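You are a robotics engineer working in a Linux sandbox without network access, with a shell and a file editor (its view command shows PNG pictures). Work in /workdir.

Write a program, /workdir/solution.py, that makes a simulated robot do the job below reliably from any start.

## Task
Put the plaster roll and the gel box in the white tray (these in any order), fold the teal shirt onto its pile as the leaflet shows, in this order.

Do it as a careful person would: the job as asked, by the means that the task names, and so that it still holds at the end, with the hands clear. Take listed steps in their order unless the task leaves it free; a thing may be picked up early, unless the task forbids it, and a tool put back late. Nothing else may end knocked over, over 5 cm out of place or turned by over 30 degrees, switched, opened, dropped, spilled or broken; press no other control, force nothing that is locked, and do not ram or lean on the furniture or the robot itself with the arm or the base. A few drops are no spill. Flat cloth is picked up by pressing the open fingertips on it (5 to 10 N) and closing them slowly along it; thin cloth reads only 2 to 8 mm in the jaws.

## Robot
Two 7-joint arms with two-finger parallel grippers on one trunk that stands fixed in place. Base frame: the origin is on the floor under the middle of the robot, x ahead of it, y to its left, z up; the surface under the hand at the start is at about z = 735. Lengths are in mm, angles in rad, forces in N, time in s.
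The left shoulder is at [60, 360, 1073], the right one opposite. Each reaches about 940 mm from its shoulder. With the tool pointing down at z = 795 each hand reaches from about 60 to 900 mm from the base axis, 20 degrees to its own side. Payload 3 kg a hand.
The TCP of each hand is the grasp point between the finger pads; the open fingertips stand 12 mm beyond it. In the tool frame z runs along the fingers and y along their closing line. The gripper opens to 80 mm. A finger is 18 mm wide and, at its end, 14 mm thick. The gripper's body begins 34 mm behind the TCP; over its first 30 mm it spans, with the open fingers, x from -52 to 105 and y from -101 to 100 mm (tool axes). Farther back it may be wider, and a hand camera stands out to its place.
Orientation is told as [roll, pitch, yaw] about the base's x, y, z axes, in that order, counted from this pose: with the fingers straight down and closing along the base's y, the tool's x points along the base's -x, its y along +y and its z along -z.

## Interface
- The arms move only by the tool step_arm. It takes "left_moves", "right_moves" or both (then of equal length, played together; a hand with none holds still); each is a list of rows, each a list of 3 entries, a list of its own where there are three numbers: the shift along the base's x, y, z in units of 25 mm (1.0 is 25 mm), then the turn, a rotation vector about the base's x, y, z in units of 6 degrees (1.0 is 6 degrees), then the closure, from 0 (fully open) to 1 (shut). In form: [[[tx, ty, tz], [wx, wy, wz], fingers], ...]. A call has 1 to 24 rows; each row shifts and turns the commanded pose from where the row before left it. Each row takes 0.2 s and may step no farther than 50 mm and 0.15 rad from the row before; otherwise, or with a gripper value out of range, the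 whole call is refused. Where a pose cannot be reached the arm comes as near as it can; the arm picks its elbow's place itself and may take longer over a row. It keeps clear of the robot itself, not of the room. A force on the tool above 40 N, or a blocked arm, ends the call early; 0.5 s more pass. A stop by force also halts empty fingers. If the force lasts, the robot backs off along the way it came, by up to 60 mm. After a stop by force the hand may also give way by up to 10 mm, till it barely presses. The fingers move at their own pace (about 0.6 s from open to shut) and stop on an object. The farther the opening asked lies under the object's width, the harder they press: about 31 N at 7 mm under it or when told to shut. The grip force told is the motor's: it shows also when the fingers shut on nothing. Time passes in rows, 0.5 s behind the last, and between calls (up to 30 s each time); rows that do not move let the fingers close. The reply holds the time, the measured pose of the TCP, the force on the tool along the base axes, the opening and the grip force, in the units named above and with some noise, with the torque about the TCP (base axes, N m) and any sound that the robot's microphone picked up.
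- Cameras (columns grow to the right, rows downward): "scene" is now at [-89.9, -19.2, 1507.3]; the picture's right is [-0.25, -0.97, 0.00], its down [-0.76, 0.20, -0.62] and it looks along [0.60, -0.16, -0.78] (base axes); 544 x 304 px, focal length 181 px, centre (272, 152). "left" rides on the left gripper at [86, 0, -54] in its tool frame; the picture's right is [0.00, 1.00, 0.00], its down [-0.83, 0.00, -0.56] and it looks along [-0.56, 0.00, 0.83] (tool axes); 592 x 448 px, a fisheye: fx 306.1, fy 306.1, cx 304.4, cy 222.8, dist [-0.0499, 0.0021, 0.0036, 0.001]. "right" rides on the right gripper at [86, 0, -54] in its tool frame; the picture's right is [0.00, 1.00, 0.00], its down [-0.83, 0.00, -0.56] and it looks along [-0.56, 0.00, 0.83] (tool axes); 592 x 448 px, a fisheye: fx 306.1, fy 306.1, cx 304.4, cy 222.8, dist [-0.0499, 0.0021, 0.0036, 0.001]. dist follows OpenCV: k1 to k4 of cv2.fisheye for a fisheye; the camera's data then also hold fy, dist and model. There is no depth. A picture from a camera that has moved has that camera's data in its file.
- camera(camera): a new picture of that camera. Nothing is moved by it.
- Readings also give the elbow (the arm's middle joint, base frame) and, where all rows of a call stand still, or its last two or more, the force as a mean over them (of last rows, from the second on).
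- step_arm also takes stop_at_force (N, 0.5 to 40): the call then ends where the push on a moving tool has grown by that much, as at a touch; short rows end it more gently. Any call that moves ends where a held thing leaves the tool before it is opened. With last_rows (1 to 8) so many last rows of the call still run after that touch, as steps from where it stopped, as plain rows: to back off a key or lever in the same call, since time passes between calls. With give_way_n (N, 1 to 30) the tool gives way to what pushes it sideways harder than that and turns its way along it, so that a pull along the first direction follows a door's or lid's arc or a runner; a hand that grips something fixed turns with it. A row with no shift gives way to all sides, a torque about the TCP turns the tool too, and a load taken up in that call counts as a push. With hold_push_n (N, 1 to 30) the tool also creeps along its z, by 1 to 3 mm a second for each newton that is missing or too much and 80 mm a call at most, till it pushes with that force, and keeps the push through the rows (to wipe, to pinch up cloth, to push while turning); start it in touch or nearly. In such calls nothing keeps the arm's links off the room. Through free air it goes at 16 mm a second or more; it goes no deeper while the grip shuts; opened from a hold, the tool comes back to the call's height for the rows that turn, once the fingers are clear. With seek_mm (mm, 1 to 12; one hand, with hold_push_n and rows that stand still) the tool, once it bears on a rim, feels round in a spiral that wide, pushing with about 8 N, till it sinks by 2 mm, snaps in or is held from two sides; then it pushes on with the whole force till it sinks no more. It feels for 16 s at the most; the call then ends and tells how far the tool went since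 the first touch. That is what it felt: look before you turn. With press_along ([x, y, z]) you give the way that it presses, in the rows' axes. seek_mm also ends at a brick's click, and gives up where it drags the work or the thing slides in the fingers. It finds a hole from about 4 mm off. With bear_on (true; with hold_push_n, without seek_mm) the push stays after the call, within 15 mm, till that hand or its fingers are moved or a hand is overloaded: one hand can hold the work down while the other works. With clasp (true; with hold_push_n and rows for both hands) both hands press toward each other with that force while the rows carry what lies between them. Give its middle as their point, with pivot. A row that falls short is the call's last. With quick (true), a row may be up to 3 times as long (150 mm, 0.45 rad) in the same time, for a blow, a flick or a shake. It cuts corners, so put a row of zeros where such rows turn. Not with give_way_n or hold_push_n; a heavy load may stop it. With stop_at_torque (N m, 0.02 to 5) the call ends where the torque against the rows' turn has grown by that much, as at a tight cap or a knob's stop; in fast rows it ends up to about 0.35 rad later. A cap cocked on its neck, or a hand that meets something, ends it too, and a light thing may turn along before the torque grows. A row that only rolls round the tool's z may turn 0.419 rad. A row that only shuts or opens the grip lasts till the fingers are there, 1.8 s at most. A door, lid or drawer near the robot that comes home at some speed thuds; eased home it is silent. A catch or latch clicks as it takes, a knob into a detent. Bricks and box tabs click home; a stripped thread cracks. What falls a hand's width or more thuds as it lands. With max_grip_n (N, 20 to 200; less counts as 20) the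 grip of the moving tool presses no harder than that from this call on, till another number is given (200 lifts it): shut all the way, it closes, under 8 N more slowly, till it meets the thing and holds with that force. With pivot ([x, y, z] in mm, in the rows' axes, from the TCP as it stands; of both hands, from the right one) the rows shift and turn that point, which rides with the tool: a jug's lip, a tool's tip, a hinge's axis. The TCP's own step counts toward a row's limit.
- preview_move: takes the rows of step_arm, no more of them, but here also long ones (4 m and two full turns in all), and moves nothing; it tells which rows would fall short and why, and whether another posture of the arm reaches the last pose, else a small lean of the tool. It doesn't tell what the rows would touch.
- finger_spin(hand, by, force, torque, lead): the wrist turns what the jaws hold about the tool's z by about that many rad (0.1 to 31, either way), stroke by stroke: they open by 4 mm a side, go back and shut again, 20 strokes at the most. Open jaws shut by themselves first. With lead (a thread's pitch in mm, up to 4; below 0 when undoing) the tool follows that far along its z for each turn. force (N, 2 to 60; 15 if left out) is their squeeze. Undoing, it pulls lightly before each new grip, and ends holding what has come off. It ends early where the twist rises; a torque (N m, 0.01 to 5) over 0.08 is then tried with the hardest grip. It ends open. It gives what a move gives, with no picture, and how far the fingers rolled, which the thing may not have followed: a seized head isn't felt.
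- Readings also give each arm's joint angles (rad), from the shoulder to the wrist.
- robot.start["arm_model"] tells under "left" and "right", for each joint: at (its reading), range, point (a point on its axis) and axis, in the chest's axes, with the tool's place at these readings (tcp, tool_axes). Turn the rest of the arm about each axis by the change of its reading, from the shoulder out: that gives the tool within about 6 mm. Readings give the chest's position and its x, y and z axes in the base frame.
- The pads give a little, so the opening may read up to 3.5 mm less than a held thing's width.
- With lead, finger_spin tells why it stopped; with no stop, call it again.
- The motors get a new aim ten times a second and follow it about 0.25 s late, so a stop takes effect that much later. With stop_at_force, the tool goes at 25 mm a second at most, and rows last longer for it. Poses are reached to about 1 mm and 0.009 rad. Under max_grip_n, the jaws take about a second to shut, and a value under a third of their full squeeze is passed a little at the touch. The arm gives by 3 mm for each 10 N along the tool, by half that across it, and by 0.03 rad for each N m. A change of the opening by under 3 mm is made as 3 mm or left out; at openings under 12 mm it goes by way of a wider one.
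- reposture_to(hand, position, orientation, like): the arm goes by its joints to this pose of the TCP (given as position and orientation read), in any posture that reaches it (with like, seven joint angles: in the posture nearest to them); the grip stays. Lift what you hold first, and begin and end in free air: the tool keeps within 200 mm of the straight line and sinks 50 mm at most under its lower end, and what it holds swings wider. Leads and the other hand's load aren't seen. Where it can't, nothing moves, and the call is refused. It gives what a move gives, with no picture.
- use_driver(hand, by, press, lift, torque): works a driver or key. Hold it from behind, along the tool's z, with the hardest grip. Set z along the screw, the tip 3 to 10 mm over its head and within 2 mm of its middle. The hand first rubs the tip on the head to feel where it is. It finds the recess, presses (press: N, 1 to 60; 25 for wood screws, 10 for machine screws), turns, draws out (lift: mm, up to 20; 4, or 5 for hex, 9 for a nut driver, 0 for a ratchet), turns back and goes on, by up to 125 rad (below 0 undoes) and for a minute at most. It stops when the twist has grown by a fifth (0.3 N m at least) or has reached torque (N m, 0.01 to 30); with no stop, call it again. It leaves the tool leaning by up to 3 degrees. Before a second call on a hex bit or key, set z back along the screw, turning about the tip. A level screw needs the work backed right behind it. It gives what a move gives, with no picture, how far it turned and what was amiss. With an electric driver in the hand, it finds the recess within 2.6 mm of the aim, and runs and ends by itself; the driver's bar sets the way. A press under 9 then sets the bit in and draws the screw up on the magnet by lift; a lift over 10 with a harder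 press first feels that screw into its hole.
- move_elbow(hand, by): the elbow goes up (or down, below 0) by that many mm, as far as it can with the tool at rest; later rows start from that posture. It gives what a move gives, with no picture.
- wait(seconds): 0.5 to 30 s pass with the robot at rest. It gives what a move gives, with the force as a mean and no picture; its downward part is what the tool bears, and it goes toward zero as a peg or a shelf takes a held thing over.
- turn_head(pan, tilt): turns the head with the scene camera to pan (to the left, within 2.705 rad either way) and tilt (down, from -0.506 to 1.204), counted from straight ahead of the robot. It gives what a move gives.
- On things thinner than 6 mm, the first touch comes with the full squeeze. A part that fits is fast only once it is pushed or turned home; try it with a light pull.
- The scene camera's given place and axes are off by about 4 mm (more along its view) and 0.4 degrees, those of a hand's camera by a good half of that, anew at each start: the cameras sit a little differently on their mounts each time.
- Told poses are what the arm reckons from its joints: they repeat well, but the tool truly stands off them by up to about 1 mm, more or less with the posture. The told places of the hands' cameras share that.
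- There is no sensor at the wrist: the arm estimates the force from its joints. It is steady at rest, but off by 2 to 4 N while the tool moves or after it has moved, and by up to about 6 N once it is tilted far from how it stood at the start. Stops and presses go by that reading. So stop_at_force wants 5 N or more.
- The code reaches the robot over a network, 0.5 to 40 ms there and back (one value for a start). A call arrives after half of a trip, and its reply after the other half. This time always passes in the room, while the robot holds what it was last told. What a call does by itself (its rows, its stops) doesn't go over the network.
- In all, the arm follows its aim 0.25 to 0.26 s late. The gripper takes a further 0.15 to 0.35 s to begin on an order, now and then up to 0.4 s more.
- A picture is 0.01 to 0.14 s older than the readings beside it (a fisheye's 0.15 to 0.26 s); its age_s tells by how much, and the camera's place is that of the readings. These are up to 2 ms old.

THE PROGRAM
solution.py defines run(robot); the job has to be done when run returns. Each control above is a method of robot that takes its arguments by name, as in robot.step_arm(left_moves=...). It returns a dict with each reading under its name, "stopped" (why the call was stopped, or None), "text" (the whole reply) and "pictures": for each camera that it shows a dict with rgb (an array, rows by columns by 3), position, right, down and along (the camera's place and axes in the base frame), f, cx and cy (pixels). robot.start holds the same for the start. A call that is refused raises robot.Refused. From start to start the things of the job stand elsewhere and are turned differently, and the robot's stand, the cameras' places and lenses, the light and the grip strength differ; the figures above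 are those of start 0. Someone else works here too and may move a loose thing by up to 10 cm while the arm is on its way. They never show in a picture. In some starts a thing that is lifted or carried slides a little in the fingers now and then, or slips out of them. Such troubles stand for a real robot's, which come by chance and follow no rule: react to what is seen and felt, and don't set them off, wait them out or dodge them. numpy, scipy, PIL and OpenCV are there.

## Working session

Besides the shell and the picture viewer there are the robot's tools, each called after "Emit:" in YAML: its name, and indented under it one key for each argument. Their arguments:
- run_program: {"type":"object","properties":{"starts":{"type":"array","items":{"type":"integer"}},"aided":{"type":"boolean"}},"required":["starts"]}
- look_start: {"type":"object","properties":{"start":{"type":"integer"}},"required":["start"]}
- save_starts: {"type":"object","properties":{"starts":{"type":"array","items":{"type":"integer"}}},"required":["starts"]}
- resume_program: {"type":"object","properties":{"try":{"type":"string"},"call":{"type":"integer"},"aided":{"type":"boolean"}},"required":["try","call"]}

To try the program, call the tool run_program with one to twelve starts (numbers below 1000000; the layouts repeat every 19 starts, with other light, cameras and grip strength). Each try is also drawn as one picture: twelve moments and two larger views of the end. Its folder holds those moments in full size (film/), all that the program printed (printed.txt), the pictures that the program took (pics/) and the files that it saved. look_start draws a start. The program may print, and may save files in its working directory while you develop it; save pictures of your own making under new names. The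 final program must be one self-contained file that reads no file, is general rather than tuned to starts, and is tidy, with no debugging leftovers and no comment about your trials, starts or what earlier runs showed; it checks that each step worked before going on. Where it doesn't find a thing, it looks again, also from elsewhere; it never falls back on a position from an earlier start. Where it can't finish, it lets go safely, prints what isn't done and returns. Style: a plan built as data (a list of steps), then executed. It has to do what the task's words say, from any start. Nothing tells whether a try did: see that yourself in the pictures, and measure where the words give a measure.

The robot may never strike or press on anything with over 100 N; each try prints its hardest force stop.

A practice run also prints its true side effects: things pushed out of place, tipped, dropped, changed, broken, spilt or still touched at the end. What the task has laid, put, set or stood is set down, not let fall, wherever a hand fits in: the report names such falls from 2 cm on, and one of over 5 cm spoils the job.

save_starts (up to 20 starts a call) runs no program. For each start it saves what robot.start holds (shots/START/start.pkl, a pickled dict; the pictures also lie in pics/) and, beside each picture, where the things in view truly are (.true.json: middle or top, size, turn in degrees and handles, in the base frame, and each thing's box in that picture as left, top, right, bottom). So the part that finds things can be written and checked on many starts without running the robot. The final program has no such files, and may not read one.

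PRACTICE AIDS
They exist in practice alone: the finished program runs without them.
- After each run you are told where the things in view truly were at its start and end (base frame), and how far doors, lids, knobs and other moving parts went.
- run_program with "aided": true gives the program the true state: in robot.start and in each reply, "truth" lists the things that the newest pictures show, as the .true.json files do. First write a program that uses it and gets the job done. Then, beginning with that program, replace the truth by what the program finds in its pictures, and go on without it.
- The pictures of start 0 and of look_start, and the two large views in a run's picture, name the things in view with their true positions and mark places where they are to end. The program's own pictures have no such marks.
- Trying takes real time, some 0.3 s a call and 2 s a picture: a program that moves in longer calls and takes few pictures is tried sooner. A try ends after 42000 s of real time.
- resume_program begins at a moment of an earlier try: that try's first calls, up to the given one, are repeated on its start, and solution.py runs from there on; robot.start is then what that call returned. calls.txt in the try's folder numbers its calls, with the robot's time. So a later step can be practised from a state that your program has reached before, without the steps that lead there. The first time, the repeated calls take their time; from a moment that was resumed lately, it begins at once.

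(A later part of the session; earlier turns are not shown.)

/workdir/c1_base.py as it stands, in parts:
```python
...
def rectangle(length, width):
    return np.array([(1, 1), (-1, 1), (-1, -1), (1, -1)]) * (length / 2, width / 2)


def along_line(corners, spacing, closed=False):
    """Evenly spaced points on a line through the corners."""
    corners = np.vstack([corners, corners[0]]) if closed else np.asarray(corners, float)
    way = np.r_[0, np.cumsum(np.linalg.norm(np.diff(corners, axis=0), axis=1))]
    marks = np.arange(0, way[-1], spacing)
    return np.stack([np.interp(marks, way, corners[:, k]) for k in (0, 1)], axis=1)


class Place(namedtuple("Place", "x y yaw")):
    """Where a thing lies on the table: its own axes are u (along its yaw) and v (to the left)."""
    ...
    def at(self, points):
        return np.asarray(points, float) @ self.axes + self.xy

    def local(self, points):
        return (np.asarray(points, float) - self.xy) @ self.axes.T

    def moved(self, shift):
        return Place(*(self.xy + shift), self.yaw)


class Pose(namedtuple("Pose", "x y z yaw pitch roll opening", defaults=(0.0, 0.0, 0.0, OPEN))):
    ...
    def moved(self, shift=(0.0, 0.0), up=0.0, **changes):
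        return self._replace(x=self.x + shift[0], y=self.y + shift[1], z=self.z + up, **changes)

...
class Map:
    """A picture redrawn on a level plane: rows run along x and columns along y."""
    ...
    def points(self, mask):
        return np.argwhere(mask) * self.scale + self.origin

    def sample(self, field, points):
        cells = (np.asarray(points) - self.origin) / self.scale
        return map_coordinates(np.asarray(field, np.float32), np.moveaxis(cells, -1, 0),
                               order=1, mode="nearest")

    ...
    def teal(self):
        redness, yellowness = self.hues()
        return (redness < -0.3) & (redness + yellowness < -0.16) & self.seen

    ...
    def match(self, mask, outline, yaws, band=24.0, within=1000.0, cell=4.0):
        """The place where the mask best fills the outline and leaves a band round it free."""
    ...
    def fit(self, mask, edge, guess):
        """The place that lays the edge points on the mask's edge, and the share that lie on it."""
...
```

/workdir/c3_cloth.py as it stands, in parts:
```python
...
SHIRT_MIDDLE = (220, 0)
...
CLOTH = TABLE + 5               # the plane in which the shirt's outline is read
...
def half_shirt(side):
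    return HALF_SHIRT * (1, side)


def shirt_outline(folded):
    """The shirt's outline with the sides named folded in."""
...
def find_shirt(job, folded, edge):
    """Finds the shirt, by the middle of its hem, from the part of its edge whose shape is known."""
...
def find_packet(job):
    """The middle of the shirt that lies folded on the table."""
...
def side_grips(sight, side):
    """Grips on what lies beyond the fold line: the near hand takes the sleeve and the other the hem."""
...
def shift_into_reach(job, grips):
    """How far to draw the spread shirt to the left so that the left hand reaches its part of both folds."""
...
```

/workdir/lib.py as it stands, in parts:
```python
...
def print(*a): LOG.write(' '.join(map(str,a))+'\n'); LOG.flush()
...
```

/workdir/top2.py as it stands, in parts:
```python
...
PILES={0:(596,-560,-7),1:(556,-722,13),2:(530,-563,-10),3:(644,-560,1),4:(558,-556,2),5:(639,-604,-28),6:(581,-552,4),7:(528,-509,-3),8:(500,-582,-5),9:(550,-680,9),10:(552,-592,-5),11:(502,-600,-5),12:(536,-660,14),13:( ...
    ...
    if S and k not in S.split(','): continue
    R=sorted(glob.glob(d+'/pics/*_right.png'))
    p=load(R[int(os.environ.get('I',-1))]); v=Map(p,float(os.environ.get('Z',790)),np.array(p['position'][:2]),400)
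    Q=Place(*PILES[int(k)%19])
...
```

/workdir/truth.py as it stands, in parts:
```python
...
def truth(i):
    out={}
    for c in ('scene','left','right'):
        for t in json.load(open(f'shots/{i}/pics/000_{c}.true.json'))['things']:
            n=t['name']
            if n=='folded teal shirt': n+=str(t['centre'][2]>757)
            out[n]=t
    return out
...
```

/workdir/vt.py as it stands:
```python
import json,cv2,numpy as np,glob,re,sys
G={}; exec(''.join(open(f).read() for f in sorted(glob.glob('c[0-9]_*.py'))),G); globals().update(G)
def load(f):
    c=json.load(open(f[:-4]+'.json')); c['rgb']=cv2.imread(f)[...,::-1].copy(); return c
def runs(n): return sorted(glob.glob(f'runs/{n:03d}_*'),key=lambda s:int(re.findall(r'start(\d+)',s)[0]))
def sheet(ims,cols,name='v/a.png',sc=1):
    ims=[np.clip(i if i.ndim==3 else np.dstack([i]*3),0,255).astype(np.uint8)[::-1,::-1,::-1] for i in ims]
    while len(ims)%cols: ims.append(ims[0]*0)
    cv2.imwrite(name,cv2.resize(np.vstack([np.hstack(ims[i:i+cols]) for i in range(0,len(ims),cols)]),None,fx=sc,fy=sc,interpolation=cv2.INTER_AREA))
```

View /workdir/runs/017_start307/film.png

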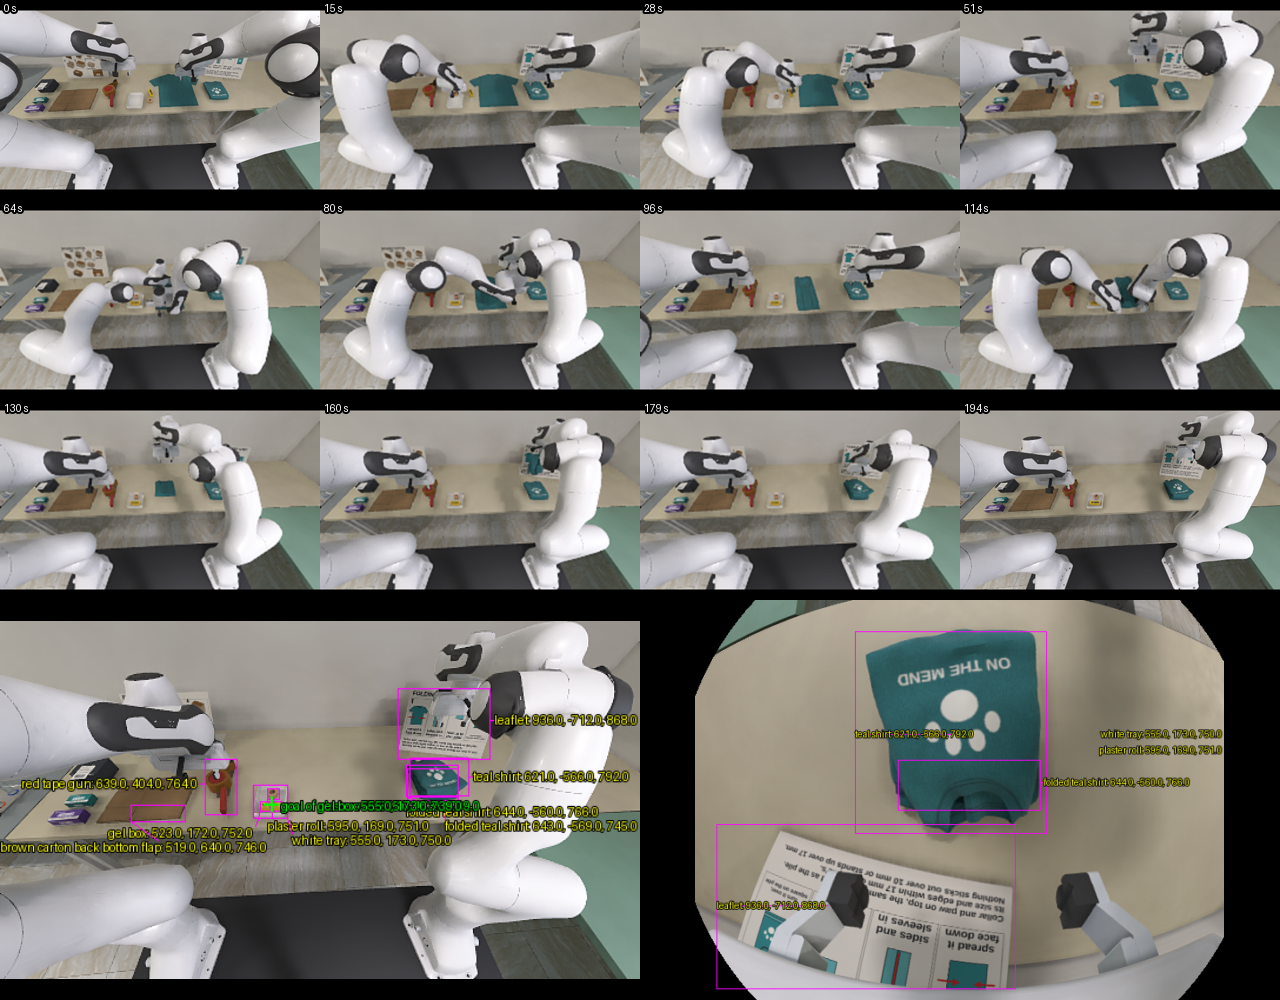

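```bash
cd /workdir; cat > hg.py <<'E'
from vt import *
cells=[]
for d in runs(int(sys.argv[1])):
    k=re.findall(r'start(\d+)',d)[0]
    R=sorted(glob.glob(d+'/pics/*_right.png'))
    ims=[cv2.resize(cv2.imread(R[i]),(296,224),interpolation=cv2.INTER_AREA) for i in map(int,sys.argv[2:])]
    im=np.vstack(ims); im=np.clip(255*(im/np.percentile(im,97)*.9)**.7,0,255).astype(np.uint8); cv2.putText(im,k,(3,14),0,.5,(0,0,255),1); cells.append(im)
n=4
while len(cells)%n: cells.append(cells[0]*0)
cv2.imwrite('v/a.png',np.vstack([np.hstack(cells[i:i+n]) for i in range(0,len(cells),n)]))
E
ls runs/017_start307/pics/*right.png; tail -32 runs/017_start307/calls.txt | tr '\n' '|'; python3 hg.py 17 -4
```

```text
runs/017_start307/pics/000_right.png
runs/017_start307/pics/041_right.png
runs/017_start307/pics/043_right.png
runs/017_start307/pics/054_right.png
runs/017_start307/pics/056_right.png
runs/017_start307/pics/059_right.png
runs/017_start307/pics/069_right.png
runs/017_start307/pics/071_right.png
runs/017_start307/pics/074_right.png
runs/017_start307/pics/085_right.png
runs/017_start307/pics/087_right.png
runs/017_start307/pics/089_right.png
runs/017_start307/pics/092_right.png
runs/017_start307/pics/094_right.png
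runs/017_start307/pics/102_right.png
runs/017_start307/pics/108_right.png
runs/017_start307/pics/122_right.png
runs/017_start307/pics/123_right.png
69 134.0 s step_arm|70 134.1 s camera|71 135.8 s step_arm|72 135.8 s camera|73 139.2 s step_arm|74 139.2 s camera|75 142.9 s step_arm|76 142.9 s camera|77 144.2 s step_arm|78 152.1 s step_arm|79 155.0 s step_arm|80 160.3 s step_arm|81 161.1 s step_arm|82 161.1 s camera|83 165.5 s step_arm|84 167.5 s step_arm|85 169.8 s step_arm|86 173.7 s step_arm|87 173.7 s camera|88 175.6 s step_arm|89 178.5 s step_arm|90 179.4 s step_arm|91 181.2 s step_arm|92 184.3 s step_arm|93 185.2 s step_arm|94 187.0 s step_arm|95 189.9 s step_arm|96 190.8 s step_arm|97 191.5 s step_arm|98 193.6 s step_arm|99 193.6 s camera|100 193.7 s camera|
```

View /workdir/v/a.png

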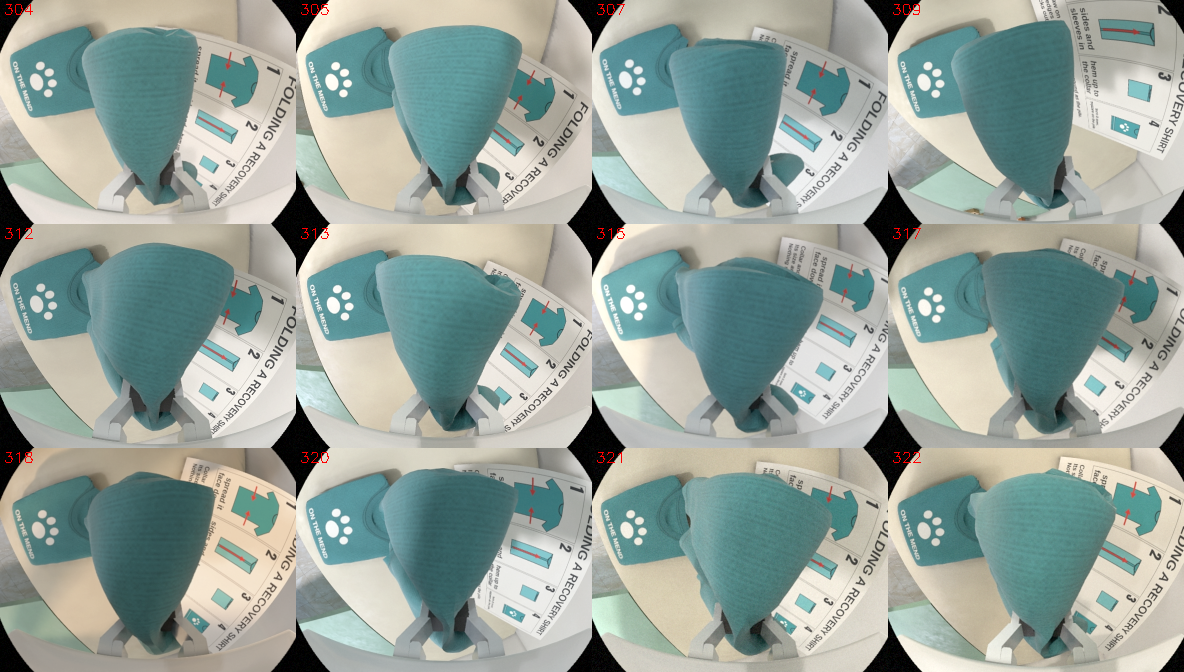

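```bash
cd /workdir; cat > pk.py <<'E'
# packet on the table (with pinch line), laid before smoothing, final
from vt import *
import os
exec(open('top2.py').read().split('\n')[3])
class J: pass
cols=[]; S=os.environ.get('S')
def crop(v,Q):
    g=np.dstack(np.meshgrid(np.arange(-150,150.),np.arange(-125,125.),indexing='ij')); P=Q.at(g)
    im=np.dstack([v.sample(v.rgb[...,c],P) for c in range(3)]); im=np.clip(255*(im/np.percentile(im,97)*.9)**.7,0,255).astype(np.uint8).copy()
    cv2.rectangle(im,(125-94,150-114),(125+94,150+114),(255,0,0),1); cv2.line(im,(125,0),(125,300),(255,255,0),1)
    return im[::-1,::-1,::-1].copy()
def edges(v,Q):
    P=Q.local(v.points(v.teal())); P=P[(abs(P)<150).all(1)]; lo,hi=np.percentile(P,[.05,99.95],axis=0)
    c=[(lambda a:(a.max()+a.min())/2)(P[abs(P[:,0]-u)<2][:,1]) for u in(-90,0,60)]
    return 'u %4d %4d v %4d %4d c %3d %3d %3d'%(lo[0],hi[0],lo[1],hi[1],*c)
for d in runs(int(sys.argv[1])):
    k=re.findall(r'start(\d+)',d)[0]
    if S and k not in S.split(','): continue
    R=sorted(glob.glob(d+'/pics/*_right.png')); Q=Place(*PILES[int(k)%19])
    p=load(R[-6]); j=J(); j.arms=J(); j.arms.look=lambda *a:p
    v=Map(p,747,np.array(p['position'][:2]),300); s,g=v.match(v.teal(),rectangle(215,180),[0],within=150)
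    j.shirt=Place(*g.at((-330,0)),0); sg=find_packet(j)
    a,b=(Map(load(R[i]),790,Q.xy,300) for i in(-3,-1))
    print(k,'yaw %3d'%sg.place.yaw,edges(sg.view,sg.place),'| laid',edges(a,Q),'| end',edges(b,Q))
    im=np.vstack([crop(sg.view,sg.place),crop(a,Q),crop(b,Q)]); cv2.putText(im,k,(3,14),0,.5,(0,0,255),1); cols.append(im)
sc=float(os.environ.get('SC',.8)); cv2.imwrite('v/a.png',cv2.resize(np.hstack(cols[:6]),None,fx=sc,fy=sc,interpolation=cv2.INTER_AREA))
E
python3 pk.py 17; S=305,307,309,313,315,317 python3 pk.py 17 >/dev/null
```

```text
304 yaw   2 u -110  115 v  -94   94 c   1   0   0 | laid u -122  111 v  -97   91 c  -3  -3   0 | end u -125  107 v  -95   88 c  -3  -6  -3
305 yaw  -4 u -110  110 v  -97   95 c   0   1  -1 | laid u -113  114 v  -88   99 c   5   4   0 | end u -116  115 v  -85  102 c   8   7   2
307 yaw   0 u -107  116 v  -95   96 c   0   0   0 | laid u -121  114 v -117   79 c -21  -8  -4 | end u -123  114 v -116   79 c -20  -7  -4
309 yaw   2 u -112  120 v  -97   97 c   0   0   0 | laid u -129  105 v  -98   92 c  -2   0   0 | end u -134  106 v  -97   93 c  -1   0   0
312 yaw   5 u -112  125 v  -96   97 c   0   0   0 | laid u -132  110 v  -95   97 c   0   6   3 | end u -133  113 v  -93   96 c   1   5   1
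313 yaw   0 u -109  114 v  -91   92 c   0   0   2 | laid u -133  104 v  -95   86 c  -4   1   0 | end u -134  101 v  -94   86 c  -3   0   1
315 yaw   5 u -108  112 v  -91   90 c  -1   0   0 | laid u -120  101 v -100   82 c  -9  -8  -3 | end u -124  101 v  -99   81 c  -9 -10  -4
317 yaw   2 u -109  120 v  -91   91 c   0   0   0 | laid u -126  109 v  -84   96 c   6   4   1 | end u -126  108 v  -83   97 c   7   6   2
318 yaw   4 u -111  111 v  -92   91 c  -1   0  -1 | laid u -132   98 v  -82   96 c   7   0   0 | end u -133   97 v  -83   96 c   7   0  -1
320 yaw  -5 u -114  123 v  -92   92 c   0   0   1 | laid u -125  113 v  -91   94 c   0   2   0 | end u -126  116 v  -88   95 c   3   1   0
321 yaw   2 u -110  116 v  -96   96 c   0   0   0 | laid u -123  109 v  -94   91 c  -1  -2  -1 | end u -123  109 v  -95   91 c  -2  -2  -1
322 yaw   0 u -111  115 v  -92   93 c   0   0   0 | laid u -126  103 v  -91   94 c   1   5   0 | end u -129  103 v  -91   93 c   1   3   0
```

View /workdir/v/a.png

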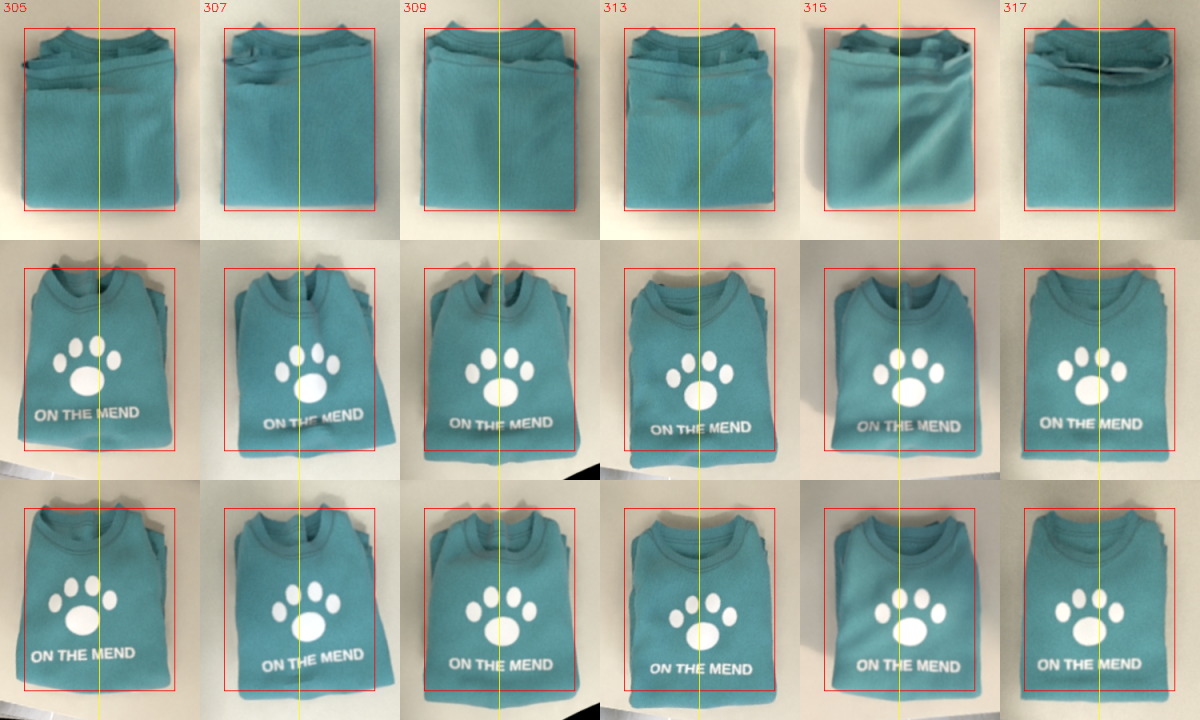

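```bash
cd /workdir; cat > wing.py <<'E'
from vt import *
exec(open('top2.py').read().split('\n')[3])
class J: pass
rows=[]
for n in (15,16,17):
  for d in runs(n):
    k=int(re.findall(r'start(\d+)',d)[0]); R=sorted(glob.glob(d+'/pics/*_right.png')); Q=Place(*PILES[k%19]); pics=[load(f) for f in R[-10:]]
    # hanging picture: camera axes with 'right' along x and much teal in the middle
    H=[i for i,p in enumerate(pics) if abs(p['right'][0])>.7 and p['position'][2]>1040 and p['position'][1]<-380]
    if not H: continue
    h=pics[H[0]]; after=pics[H[0]+1]
    cam=np.array(h['position']); v=Map(h,cam[2]-110,cam[:2],150); t=v.teal()
    lab=cv2.connectedComponents(t.astype(np.uint8))[1]; P=Q.local(v.points(t)); c=Q.local(cam[:2])
    tips=h['position']; sel=(abs(P[:,0]-(c[0]+5))<28)
    left=np.percentile(P[sel,1],99.5)
    a=Map(after,790,Q.xy,300); A=Q.local(a.points(a.teal())); A=A[(abs(A)<150).all(1)]; e=A[abs(A[:,0]+95)<4][:,1]
    rows.append((left,e.max(),e.min(),(e.max()+e.min())/2)); print(n,k,np.round(c).astype(int),np.round(rows[-1]).astype(int))
r=np.array(rows); print(np.corrcoef(r.T)[0].round(2), np.polyfit(r[:,0],r[:,3],1), r[:,3].std(), (r[:,3]-np.polyval(np.polyfit(r[:,0],r[:,3],1),r[:,0])).std())
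E
python3 wing.py
```

```text
15 68 [131  89] [ 97  86 -37  25]
15 71 [132  88] [ 84  84 -33  26]
15 73 [134  89] [86 83 -6 39]
15 74 [136  86] [83 84 -4 40]
15 75 [135  85] [80 81 -9 36]
15 77 [134  87] [84 85 -3 41]
15 78 [133  88] [ 87  86 -37  25]
15 79 [131  88] [ 84  82 -40  21]
15 80 [136  84] [79 79 -1 39]
15 81 [130  86] [ 82  83 -42  20]
15 82 [132  86] [85 84 37 60]
15 83 [130  85] [84 86 13 50]
16 84 [135  90] [ 87  84 -40  22]
16 85 [133  86] [83 86  4 45]
16 86 [132  89] [ 83  82 -42  20]
16 87 [133  88] [ 83  84 -38  23]
16 88 [132  93] [101  90   2  46]
16 90 [134  92] [ 90  87 -40  24]
16 91 [135  87] [ 81  83 -33  25]
16 92 [128  88] [84 82 -2 40]
16 93 [134  84] [ 81  83 -42  21]
16 94 [132  86] [ 82  82 -37  22]
16 96 [132  82] [79 82  1 42]
16 97 [136  84] [ 80  83 -40  21]
17 304 [133  90] [ 86  93 -98  -3]
17 305 [136  86] [ 81 101 -89   6]
17 307 [134  81] [  77   76 -118  -21]
17 309 [131  88] [  86   94 -100   -3]
17 312 [128  88] [ 88  97 -97   0]
17 313 [130  89] [ 85  86 -95  -5]
17 315 [135  84] [  80   83 -101   -9]
17 317 [137  90] [ 85  97 -84   7]
17 318 [133  87] [ 83  98 -83   8]
17 320 [130  91] [ 90  95 -93   1]
17 321 [138  88] [ 83  91 -94  -2]
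17 322 [131  88] [ 84  95 -93   1]
[1.   0.33 0.1  0.15] [  0.62745982 -32.00720214] 18.975475036676272 18.749895328387975
```

```bash
cd /workdir; sed -i 's/after=pics\[H\[0\]+1\]/after=pics[-3]/; s/left=np.percentile(P\[sel,1\],99.5)/left=np.percentile(P[sel,1],99.5)/' wing.py; sed -i 's/rows.append((left,/f=spot_paw(pics[H[0]-4] if n==17 else pics[H[0]-1],Q.xy) or [p for p in (spot_paw(x,Q.xy) for x in pics[:H[0]]) if p][0]; print("pile est",np.round(Q.local(f[0].xy)),round(wrapped(f[0].yaw-Q.yaw),1),end=" "); rows.append((left,/' wing.py; sed -i 's/f=spot_paw(pics\[H\[0\]-4\] if n==17 else pics\[H\[0\]-1\],Q.xy) or /f=/; s/if p\]\[0\]/if p][-1]/' wing.py; python3 wing.py
```

```text
pile est [-1.  3.] -0.4 15 68 [131  89] [ 97 101 -89   6]
pile est [-0.  1.] -0.2 15 71 [132  88] [ 84  93 -83   5]
pile est [1. 3.] 0.6 15 73 [134  89] [ 86 100 -93   4]
pile est [1. 3.] -0.7 15 74 [136  86] [ 83  98 -87   5]
pile est [ 1. -2.] 0.2 15 75 [135  85] [  80   80 -101  -10]
pile est [-1.  1.] 0.1 15 77 [134  87] [  84   87 -105   -9]
pile est [-1.  1.] -0.1 15 78 [133  88] [  87   92 -102   -5]
pile est [-1.  2.] 0.2 15 79 [131  88] [ 84  89 -96  -4]
pile est [ 3. -0.] 0.1 15 80 [136  84] [ 79  90 -93  -2]
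pile est [-2.  1.] 0.1 15 81 [130  86] [ 82  91 -96  -3]
pile est [-0. -0.] -0.5 15 82 [132  86] [  85   91 -102   -5]
pile est [-3.  0.] -0.7 15 83 [130  85] [  84   84 -103   -9]Traceback (most recent call last):
  File "/workdir/wing.py", line 17, in <module>
    f=[p for p in (spot_paw(x,Q.xy) for x in pics[:H[0]]) if p][-1]; print("pile est",np.round(Q.local(f[0].xy)),round(wrapped(f[0].yaw-Q.yaw),1),end=" "); rows.append((left,e.max(),e.min(),(e.max()+e.min())/2)); print(n,k,np.round(c).astype(int),np.round(rows[-1]).astype(int))
      ~~~~~~~~~~~~~~~~~~~~~~~~~~~~~~~~~~~~~~~~~~~~~~~~~~~~~~~~~^^^^
IndexError: list index out of range
```

```bash
cd /workdir; sed -i 's/for x in pics\[:H\[0\]\])/for x in map(load,R[-13:len(R)-10+H[0]]))/' wing.py; python3 wing.py | tail -26 | sed 's/pile est//'
```

```text
 [-3.  0.] -0.7 15 83 [130  85] [  84   84 -103   -9]
 [2. 3.] 0.0 16 84 [135  90] [ 87  93 -90   2]
 [-1.  1.] -0.1 16 85 [133  86] [ 83  89 -98  -4]
 [1. 1.] 0.3 16 86 [132  89] [ 83  87 -90  -1]
 [1. 1.] -0.2 16 87 [133  88] [ 83  88 -98  -5]
 [-2.  7.] -0.5 16 88 [132  93] [101 106 -73  17]
 [1. 5.] -0.2 16 90 [134  92] [ 90 105 -78  14]
 [3. 3.] -0.3 16 91 [135  87] [ 81  95 -79   8]
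 [-2.  0.] 0.6 16 92 [128  88] [ 84  85 -93  -4]
 [-1.  0.] -0.4 16 93 [134  84] [ 81  88 -98  -5]
 [ 0. -0.] 0.3 16 94 [132  86] [ 82  82 -97  -7]
 [-2. -2.] -0.2 16 96 [132  82] [ 79  73 -98 -13]
 [ 1. -1.] -0.1 16 97 [136  84] [  80   79 -103  -12]
 [-0.  2.] 0.4 17 304 [133  90] [ 86  93 -98  -3]
 [3. 2.] -0.2 17 305 [136  86] [ 81 101 -89   6]
 [ 3. -3.] 0.2 17 307 [134  81] [  77   76 -118  -21]
 [-0.  3.] 0.0 17 309 [131  88] [  86   94 -100   -3]
 [-3.  2.] 0.0 17 312 [128  88] [ 88  97 -97   0]
 [-2.  2.] 0.0 17 313 [130  89] [ 85  86 -95  -5]
 [ 1. -1.] -0.3 17 315 [135  84] [  80   83 -101   -9]
 [3. 3.] 0.4 17 317 [137  90] [ 85  97 -84   7]
 [1. 2.] -0.1 17 318 [133  87] [ 83  98 -83   8]
 [-2.  2.] 0.9 17 320 [130  91] [ 90  95 -93   1]
 [4. 1.] -0.0 17 321 [138  88] [ 83  91 -94  -2]
 [0. 2.] 0.1 17 322 [131  88] [ 84  95 -93   1]
[1.   0.69 0.51 0.64] [  1.04625456 -89.80920057] 7.553105300063497 5.778253898085709
```

```bash
cd /workdir; cat clr.py; python3 clr.py 2>&1 | tail -20; cat mock.py; python3 - <<'E'
import json,glob
for f in glob.glob('runs/016_start84/truth.json'):
    print(json.load(open(f))['leaflet'])
E
```

```text
from vt import *
def links(hand,p):
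    S=np.array([60,360*SIDE[hand],1073.]); z=p.pointing; F=p.tcp-207*z; b=S-F; a=b-z*(b@z); W=F+88*a/np.linalg.norm(a)
    d=W-S; L=np.linalg.norm(d); e=d/L; x=(326.6**2-392.8**2+L*L)/2/L; h=np.sqrt(max(326.6**2-x*x,0)); up=np.array([0,0,1.])-e*e[2]; up/=np.linalg.norm(up)
    E=S+e*x+up*h; seg=lambda a,b:[a+(b-a)*t for t in np.linspace(0,1,12)]
    y=p.turn.apply([0,1,0]); xx=p.turn.apply([-1,0,0])
    return [(q,55) for q in seg(E,W)+seg(W,F)+seg(F-z*30,p.tcp-110*z)]+[(q,35) for q in seg(p.tcp-70*z-70*y,p.tcp-70*z+70*y)]+[(p.tcp-64*z+86*xx,25)]
def gap(l,r): return round(min(np.linalg.norm(a-b)-ra-rb for a,ra in links('left',l) for b,rb in links('right',r)))
if __name__=='__main__':
  print('s22 landing (met)',gap(Pose(750,-125,750,-31,-18),Pose(474,-65,750)),'s20 (blocked)',gap(Pose(705,-185,750,-31,-18),Pose(424,-120,750)))
  print('s23 landing ok',gap(Pose(712,-190,746,-31,-18),Pose(428,-115,746)),'s20 right pinch ok',gap(Pose(424,-309,738),Pose(702,-373,738,-31)),'hem ok',gap(Pose(666,-60,750,-90,-14),Pose(660,-202,750,90,-14)))
  for hem,yc in((450,-90),(450,-65),(400,-150),(400,-125),(350,-190)):
    for pit in(0,-10,-18):
        print(hem,yc,pit,'landing',gap(leaned('left',Pose(hem+295,yc-30,750,-31)),Pose(hem+22,yc+20,750,0,pit)),'right pinch',gap(Pose(hem+22,yc-168,738,0,pit),Pose(hem+298,yc-235,738,-31)),'hover',gap(Pose(hem+22,yc-153,800,0,pit),Pose(hem+298,yc-220,800,-31)), 'cuff hand pitched +10',gap(Pose(hem+22,yc-168,738,0,pit),Pose(hem+298,yc-235,738,-31,-12)))
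s22 landing (met) -3 s20 (blocked) 16
s23 landing ok 10 s20 right pinch ok 21 hem ok 91
450 -90 0 landing 3 right pinch 15 hover 8 cuff hand pitched +10 -12
450 -90 -10 landing 27 right pinch 40 hover 30 cuff hand pitched +10 17
450 -90 -18 landing 48 right pinch 64 hover 52 cuff hand pitched +10 43
450 -65 0 landing -2 right pinch 20 hover 14 cuff hand pitched +10 -7
450 -65 -10 landing 23 right pinch 44 hover 36 cuff hand pitched +10 21
450 -65 -18 landing 44 right pinch 68 hover 57 cuff hand pitched +10 47
400 -150 0 landing 23 right pinch 20 hover 11 cuff hand pitched +10 -9
400 -150 -10 landing 50 right pinch 51 hover 38 cuff hand pitched +10 25
400 -150 -18 landing 71 right pinch 80 hover 63 cuff hand pitched +10 55
400 -125 0 landing 21 right pinch 24 hover 15 cuff hand pitched +10 -5
400 -125 -10 landing 48 right pinch 54 hover 42 cuff hand pitched +10 28
400 -125 -18 landing 71 right pinch 83 hover 67 cuff hand pitched +10 58
350 -190 0 landing 40 right pinch 29 hover 17 cuff hand pitched +10 -1
350 -190 -10 landing 69 right pinch 64 hover 48 cuff hand pitched +10 35
350 -190 -18 landing 92 right pinch 94 hover 77 cuff hand pitched +10 68
# dry run with synthetic pictures: catches crashes, refused rows, reach and arm clearance
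import sys,os,pickle,numpy as np,json,copy,cv2
from scipy.spatial.transform import Rotation as Rot
sys.path.insert(0,'/workdir'); os.chdir('/workdir'); from truth import truth; from clr import gap
class Refused(Exception): pass
R0=np.diag([-1.,1,-1])
class M:
    Refused=Refused
    def __init__(s,i):
        s.start=pickle.load(open(f'/workdir/shots/{i}/start.pkl','rb')); T=TR[i]; s.r=copy.deepcopy(s.start); s.n=0; P=G['Place']
        sh=T['teal shirt']; s.hem=np.array([sh['own_corners'][0][0],sh['centre'][1]]); s.held=None; s.gaps={}; s.far={}; s.pics=0
        pl=lambda t,a=0:P(*t['centre'][:2],t['yaw']+a)
        s.tray=pl(T['white tray'],90); s.th={'r':pl(T['plaster roll']),'b':pl(T['gel box'])}
        p=T.get('folded teal shirtTrue'); s.pile=pl(p,90) if p else P(s.hem[0]+130,s.hem[1]-390,5)
        for h in('left','right'): s.r[h+'_joint angles']=[0]*7
    def pose(s,p,R):
        a=R.as_euler('xyz',degrees=True); q=G['Pose'](*p,a[2],a[1],a[0]); return G['Pose'](*(p+12*q.pointing),*q[3:])
    def step_arm(s,**k):
        json.dumps(k); hs=[h for h in('left','right') if h+'_moves' in k]; n=len(k[hs[0]+'_moves']); assert 1<=n<=24 and all(len(k[h+'_moves'])==n for h in hs)
        st={h:[np.array(s.r[h+'_position']),Rot.from_euler('xyz',s.r[h+'_orientation'])] for h in('left','right')}
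        for j in range(n):
            for h in hs:
                d,w,g=k[h+'_moves'][j]
                assert np.linalg.norm(d)*25<=50.001 and np.linalg.norm(w)*np.radians(6)<=.15 and 0<=g<=1,(d,w,g)
                st[h]=[st[h][0]+np.array(d)*25,Rot.from_rotvec(np.array(w)*np.radians(6))*st[h][1]]; q=s.pose(*st[h])
                G['WRIST_REACH']+=6; ok=G['reaches'](h,q); G['WRIST_REACH']-=6
                if not ok: s.far[(s.n,h[0])]=np.round(q[:6]).astype(int).tolist()
                s.r[h+'_width']=max(4,80*(1-g))
            l,r=(s.pose(*st[h]) for h in('left','right'))
            if np.linalg.norm(l.xy-r.xy)<420 and j%2: s.gaps[s.n]=min(s.gaps.get(s.n,999),gap(l,r))
        for h in hs: s.r[h+'_position']=st[h][0].tolist(); s.r[h+'_orientation']=st[h][1].as_euler('xyz').tolist()
        l=s.pose(*st['left'])
        if k.get('max_grip_n')==20: n_=min(s.th,key=lambda n:np.linalg.norm(s.th[n].xy-l.xy)); assert np.linalg.norm(s.th[n_].xy-l.xy)<6; s.held=(n_,s.th[n_].yaw-l.yaw)
        if k.get('max_grip_n')==200 and s.held: s.th[s.held[0]]=G['Place'](*l.xy,l.yaw+s.held[1]); s.held=None
        if s.held: s.r['left_width']={'r':45,'b':31}[s.held[0]]
        if 'hold_push_n' in k: s.n+=1
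        s.r['clock']+=.2*n+.5
        return dict(s.r)
    def camera(s,camera):
        c=dict(s.start['pictures'][camera]); s.pics+=1
        if camera!='scene':
            R=Rot.from_euler('xyz',s.r[camera+'_orientation']).as_matrix()@R0
            c.update(position=np.array(s.r[camera+'_position'])+R@[86,0,-54],right=R@[0,1,0],down=R@[-.827,0,-.562],along=R@[-.562,0,.827])
            im=np.zeros((448,592,3),np.uint8)+np.uint8([200,190,170]); rect=G['rectangle']
            def px(P,z):
                P=G['along_line'](P,5,True); u,v=G['project'](c,np.c_[P,P[:,0]*0+z]); return (np.c_[u,v]*8).round().astype(np.int32)
            def poly(P,z,col): cv2.fillPoly(im,[px(P,z)],col,shift=3)
            teal=(60,140,140)
            if s.n<3: poly(G['shirt_outline']([1,-1][:s.n])+s.hem,740,teal)
            elif s.n==3: poly(rect(222,186)+s.hem+(335,0),745,teal)
            z=766 if s.n<4 or s.r['right_width']<10 else 800; poly(s.pile.at(rect(229,189)),z,teal)
            for p,r in zip(G['PAW'],(20,11,11,11,11)): poly(s.pile.at(p+r*G['heading'](np.arange(0,360,20)).T),z,(230,230,230))
            poly(s.tray.at(G['TRAY']),765,(235,235,235))
            for n,t,col in(('r',G['ROLL'],(220,165,130)),('b',G['BOX'],(220,200,30))):
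                L=t.lies[0]; f=739 if G['in_tray'](s.tray,[s.th[n].xy]) else 735; o=s.th[n].at(L.outline)
                cv2.fillPoly(im,[cv2.convexHull(np.vstack([px(o,f),px(o,f+L.height)]))],col,shift=3)
            c['rgb']=im
        return {'pictures':{camera:c}}
    def __getattr__(s,n): return lambda **k: dict(s.r)
TR={i:truth(i) for i in range(19)}
for k in map(int,sys.argv[1:]):
    d=f'/tmp/mock/x_start{k}'; os.makedirs(d,exist_ok=True); os.chdir(d)
    G={}; exec(compile(open('/workdir/solution.py').read(),'solution.py','exec'),G); m=M(k%19); m.n=int(os.environ.get('N',0)); m.hem=np.array(G['SHIRT'][:2],float) if m.n else m.hem; G['RUN']=int(os.environ.get('RUN',0)); fo=G['fold_over']; sh=[]
    def hook(arms,grips,shift,*a,**kw): r=fo(arms,grips,shift,*a,**kw); m.hem=m.hem+shift; sh.append(np.round(shift).astype(int).tolist()); return r
    G['fold_over']=hook; G['print']=lambda *a:print(*a) if 'The roll' not in a[0] else 0
    G['run'](m); print(k,'%.0fs'%m.r['clock'],m.n,m.pics,sh,m.gaps,m.far or '')
{'name': 'leaflet', 'centre': [793.0, -755.0, 868.0], 'size': [420.0, 193.0, 265.0], 'yaw': -102.0, 'tilt': 0, 'foot_top_z': [735.0, 1000.0]}
```

```bash
cd /workdir; for s in 321 317; do echo == $s; sed -n 33,82p runs/017_start$s/calls.txt | awk '{printf "%s %s %s|", $1,int($2),substr($4,1,3)} END{print ""}'; done; cat > ov.py <<'E'
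# ov.py RUN START : all overhead right-hand pictures of a try as maps
from vt import *
d=[x for x in runs(int(sys.argv[1])) if x.endswith('start'+sys.argv[2])][0]; ims=[]
for f in sorted(glob.glob(d+'/pics/*_right.png'))[1:]:
    p=load(f)
    if p['position'][2]>1050 and p['position'][1]>-440 and abs(p['right'][0])<.3:
        v=Map(p,740,np.array(p['position'][:2])+(60,0),300,2); im=np.clip(255*(v.rgb/np.percentile(v.rgb,97)*.9)**.7,0,255).astype(np.uint8)[::-1,::-1].copy()
        cv2.putText(im,f[-13:-10],(3,14),0,.5,(255,0,0),1); ims.append(im[::-1,::-1])
sheet(ims,4)
E
python3 ov.py 17 321
```

```text
== 321
33 49 ste|34 49 cam|35 53 ste|36 53 cam|37 54 ste|38 58 ste|39 62 ste|40 65 ste|41 67 ste|42 70 ste|43 72 ste|44 72 cam|45 74 ste|46 74 cam|47 76 ste|48 76 cam|49 79 ste|50 79 cam|51 81 ste|52 81 cam|53 83 ste|54 83 cam|55 87 ste|56 89 rep|57 89 cam|58 91 ste|59 94 ste|60 97 ste|61 100 ste|62 101 ste|63 105 ste|64 108 ste|65 108 cam|66 110 ste|67 110 cam|68 113 ste|69 113 cam|70 115 ste|71 118 ste|72 123 ste|73 126 ste|74 127 ste|75 130 ste|76 132 rep|77 135 ste|78 135 cam|79 139 ste|80 139 cam|81 141 ste|82 142 rep|
== 317
33 53 ste|34 56 ste|35 56 cam|36 59 ste|37 59 cam|38 61 ste|39 61 cam|40 63 ste|41 63 cam|42 65 ste|43 69 ste|44 69 cam|45 72 ste|46 72 cam|47 73 ste|48 81 ste|49 84 ste|50 87 ste|51 89 ste|52 92 ste|53 95 ste|54 95 cam|55 97 ste|56 97 cam|57 101 ste|58 106 rep|59 106 cam|60 108 ste|61 112 ste|62 115 ste|63 118 ste|64 119 ste|65 121 ste|66 124 ste|67 124 cam|68 126 ste|69 126 cam|70 130 ste|71 131 rep|72 131 cam|73 133 ste|74 137 ste|75 141 ste|76 144 ste|77 145 ste|78 149 ste|79 153 ste|80 153 cam|81 157 ste|82 157 cam|
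```

View /workdir/v/a.png

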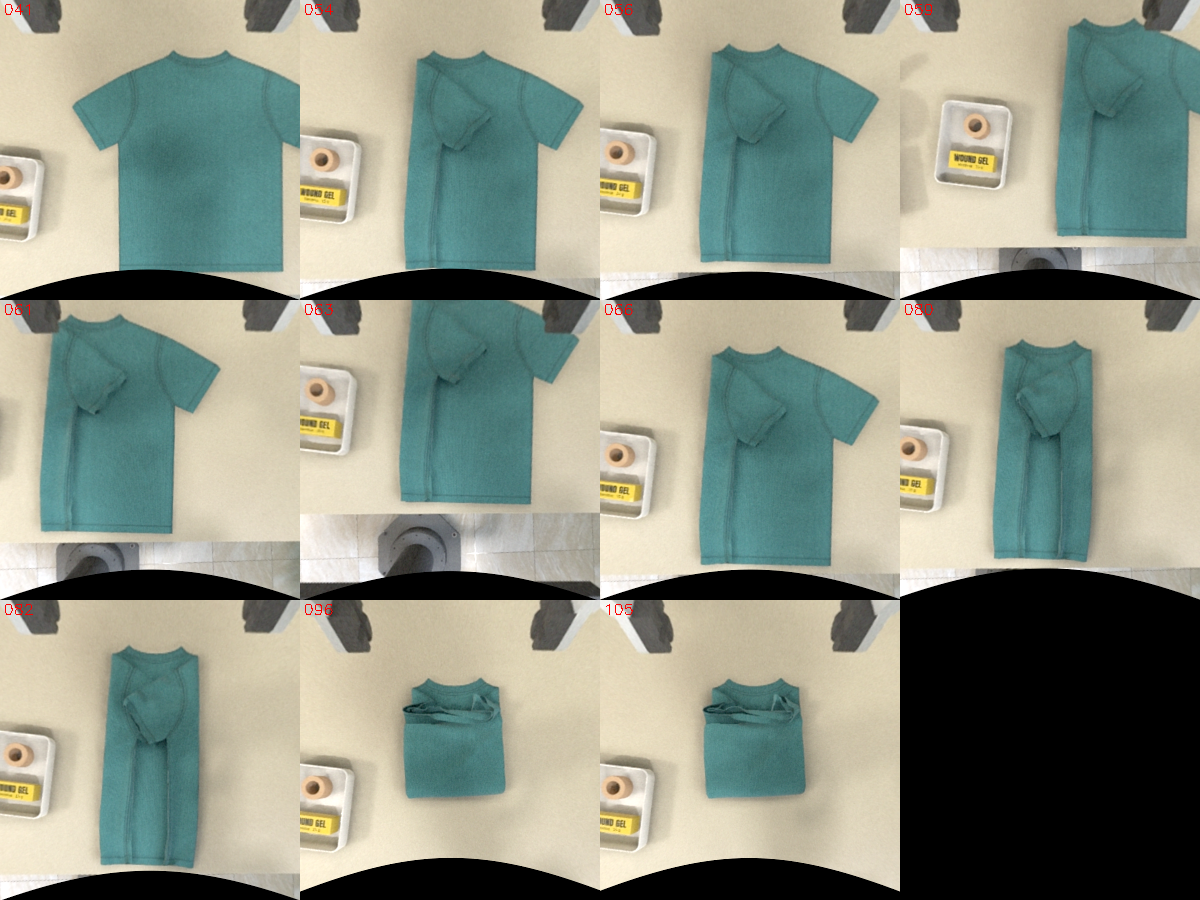

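```bash
cd /workdir; cat > fsd.py <<'E'
from vt import *
d='runs/017_start321/pics/'
edge=along_line(half_shirt(-1),6)
prev=Place(364,-205,0)
for n in ('054','056','059','061','063'):
    p=load(d+n+'_right.png'); near=prev.at(SHIRT_MIDDLE); view=Map(p,CLOTH,near,450); mask=view.teal()
    ms=[view.match(mask,shirt_outline(s),np.arange(-40,41,5)) for s in([1],[])]
    score,guess=max(ms,key=lambda e:e[0])
    print(n,np.round(p['position']),[(round(s,2),np.round(g).tolist()) for s,g in ms],[(np.round(a,1).tolist(),round(b,2)) for a,b in (view.fit(mask,edge,s) for s in(guess,prev))])
    if n=='054':
        im=view.rgb.copy(); im[mask]*=.7
        for pl,c in((guess,(255,0,0)),(view.fit(mask,edge,guess)[0],(255,255,0))):
            for q in (pl.at(edge)-view.origin).astype(int): cv2.circle(im,(int(q[1]),int(q[0])),1,c,-1)
        sheet([im[150:750,150:750]],1)
E
python3 fsd.py
```

```text
054 [ 536. -164. 1151.] [(0.83, [352.0, -172.0, 0.0]), (0.63, [360.0, -217.0, 0.0])] [([351.8, -170.8, -0.9], np.float64(0.89)), ([351.8, -170.8, -0.9], np.float64(0.89))]
056 [ 522. -174. 1152.] [(0.89, [360.0, -160.0, -5.0]), (0.69, [360.0, -217.0, 0.0])] [([353.9, -169.9, -1.1], np.float64(0.93)), ([353.9, -169.9, -1.1], np.float64(0.93))]
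059 [ 471.  -61. 1152.] [(0.85, [352.0, -172.0, 0.0]), (0.66, [348.0, -181.0, 0.0])] [([357.7, -166.7, -1.7], np.float64(0.95)), ([357.7, -166.7, -1.7], np.float64(0.95))]
061 [ 461. -292. 1151.] [(0.87, [356.0, -160.0, -5.0]), (0.68, [344.0, -189.0, 0.0])] [([351.1, -172.1, -0.8], np.float64(0.8)), ([351.1, -172.1, -0.8], np.float64(0.8))]
063 [ 403. -173. 1151.] [(0.85, [348.0, -172.0, 0.0]), (0.63, [356.0, -221.0, 0.0])] [([356.2, -169.0, -1.4], np.float64(0.81)), ([356.2, -169.0, -1.4], np.float64(0.81))]
```

View /workdir/v/a.png

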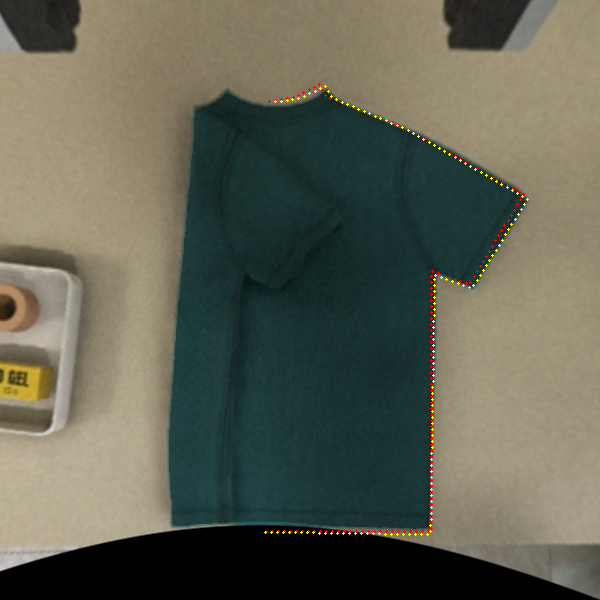

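```bash
cd /workdir; cat > replay.py <<'E'
# replay.py RUN START : runs solution's code on the recorded pictures with an ideal arm; prints fits
from vt import *
d=f'runs/{int(sys.argv[1]):03d}_start{sys.argv[2]}/pics/'
class J: pass
job=J(); job.arms=J(); job.shirt=None
names=iter(['041','054','056','059','061','063'])
def look(h,pt,*a): n=next(names); print('look',n,np.round(pt)); return load(d+n+'_right.png')
job.arms.look=look
f0=Map.fit
def fit(s,m,e,g):
    r=f0(s,m,e,g); print('   fit',np.round(g,1).tolist(),'->',np.round(r[0],1).tolist(),round(r[1],2)); return r
Map.fit=fit
edge=along_line(half_shirt(-1),6)
s=find_shirt(job,[],edge); grips=side_grips(s,1); job.tray=Place(536,88,-7)
job.shirt=s.place.moved(shift_into_reach(job,grips)); print(job.shirt)
find_shirt(job,[1],edge)
E
python3 replay.py 17 321
```

```text
look 041 [ 635. -200.]
   fit [388.5, -300.0, 0.0] -> [386.0, -298.5, -0.1] 0.95
   fit [388.5, -300.0, 0.0] -> [386.0, -298.5, -0.1] 0.95
Place(x=np.float64(365.9685307686723), y=np.float64(-163.46761008057024), yaw=np.float64(-0.14679038131857555))
look 054 [ 601. -164.]
   fit [350.5, -174.5, 0.0] -> [351.8, -170.8, -0.9] 0.89
   fit [366.0, -163.5, -0.1] -> [312.8, -161.6, -119.3] 1.0
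look 056 [ 585. -175.]
   fit [362.9, -161.9, -5.0] -> [353.8, -169.9, -1.1] 0.92
   fit [366.0, -163.5, -0.1] -> [200.1, -290.7, -102.7] 1.0
look 059 [537. -61.]
   fit [350.6, -171.5, 0.0] -> [357.8, -166.6, -1.8] 0.95
   fit [366.0, -163.5, -0.1] -> [223.8, -85.0, -117.0] 1.0
look 061 [ 526. -292.]
   fit [351.1, -174.0, 0.0] -> [351.0, -172.2, -0.8] 0.79
   fit [366.0, -163.5, -0.1] -> [94.0, -319.1, -75.1] 1.0
look 063 [ 466. -174.]
   fit [347.6, -172.5, 0.0] -> [356.4, -168.9, -1.5] 0.81
   fit [366.0, -163.5, -0.1] -> [356.2, -169.1, -1.4] 0.81
```

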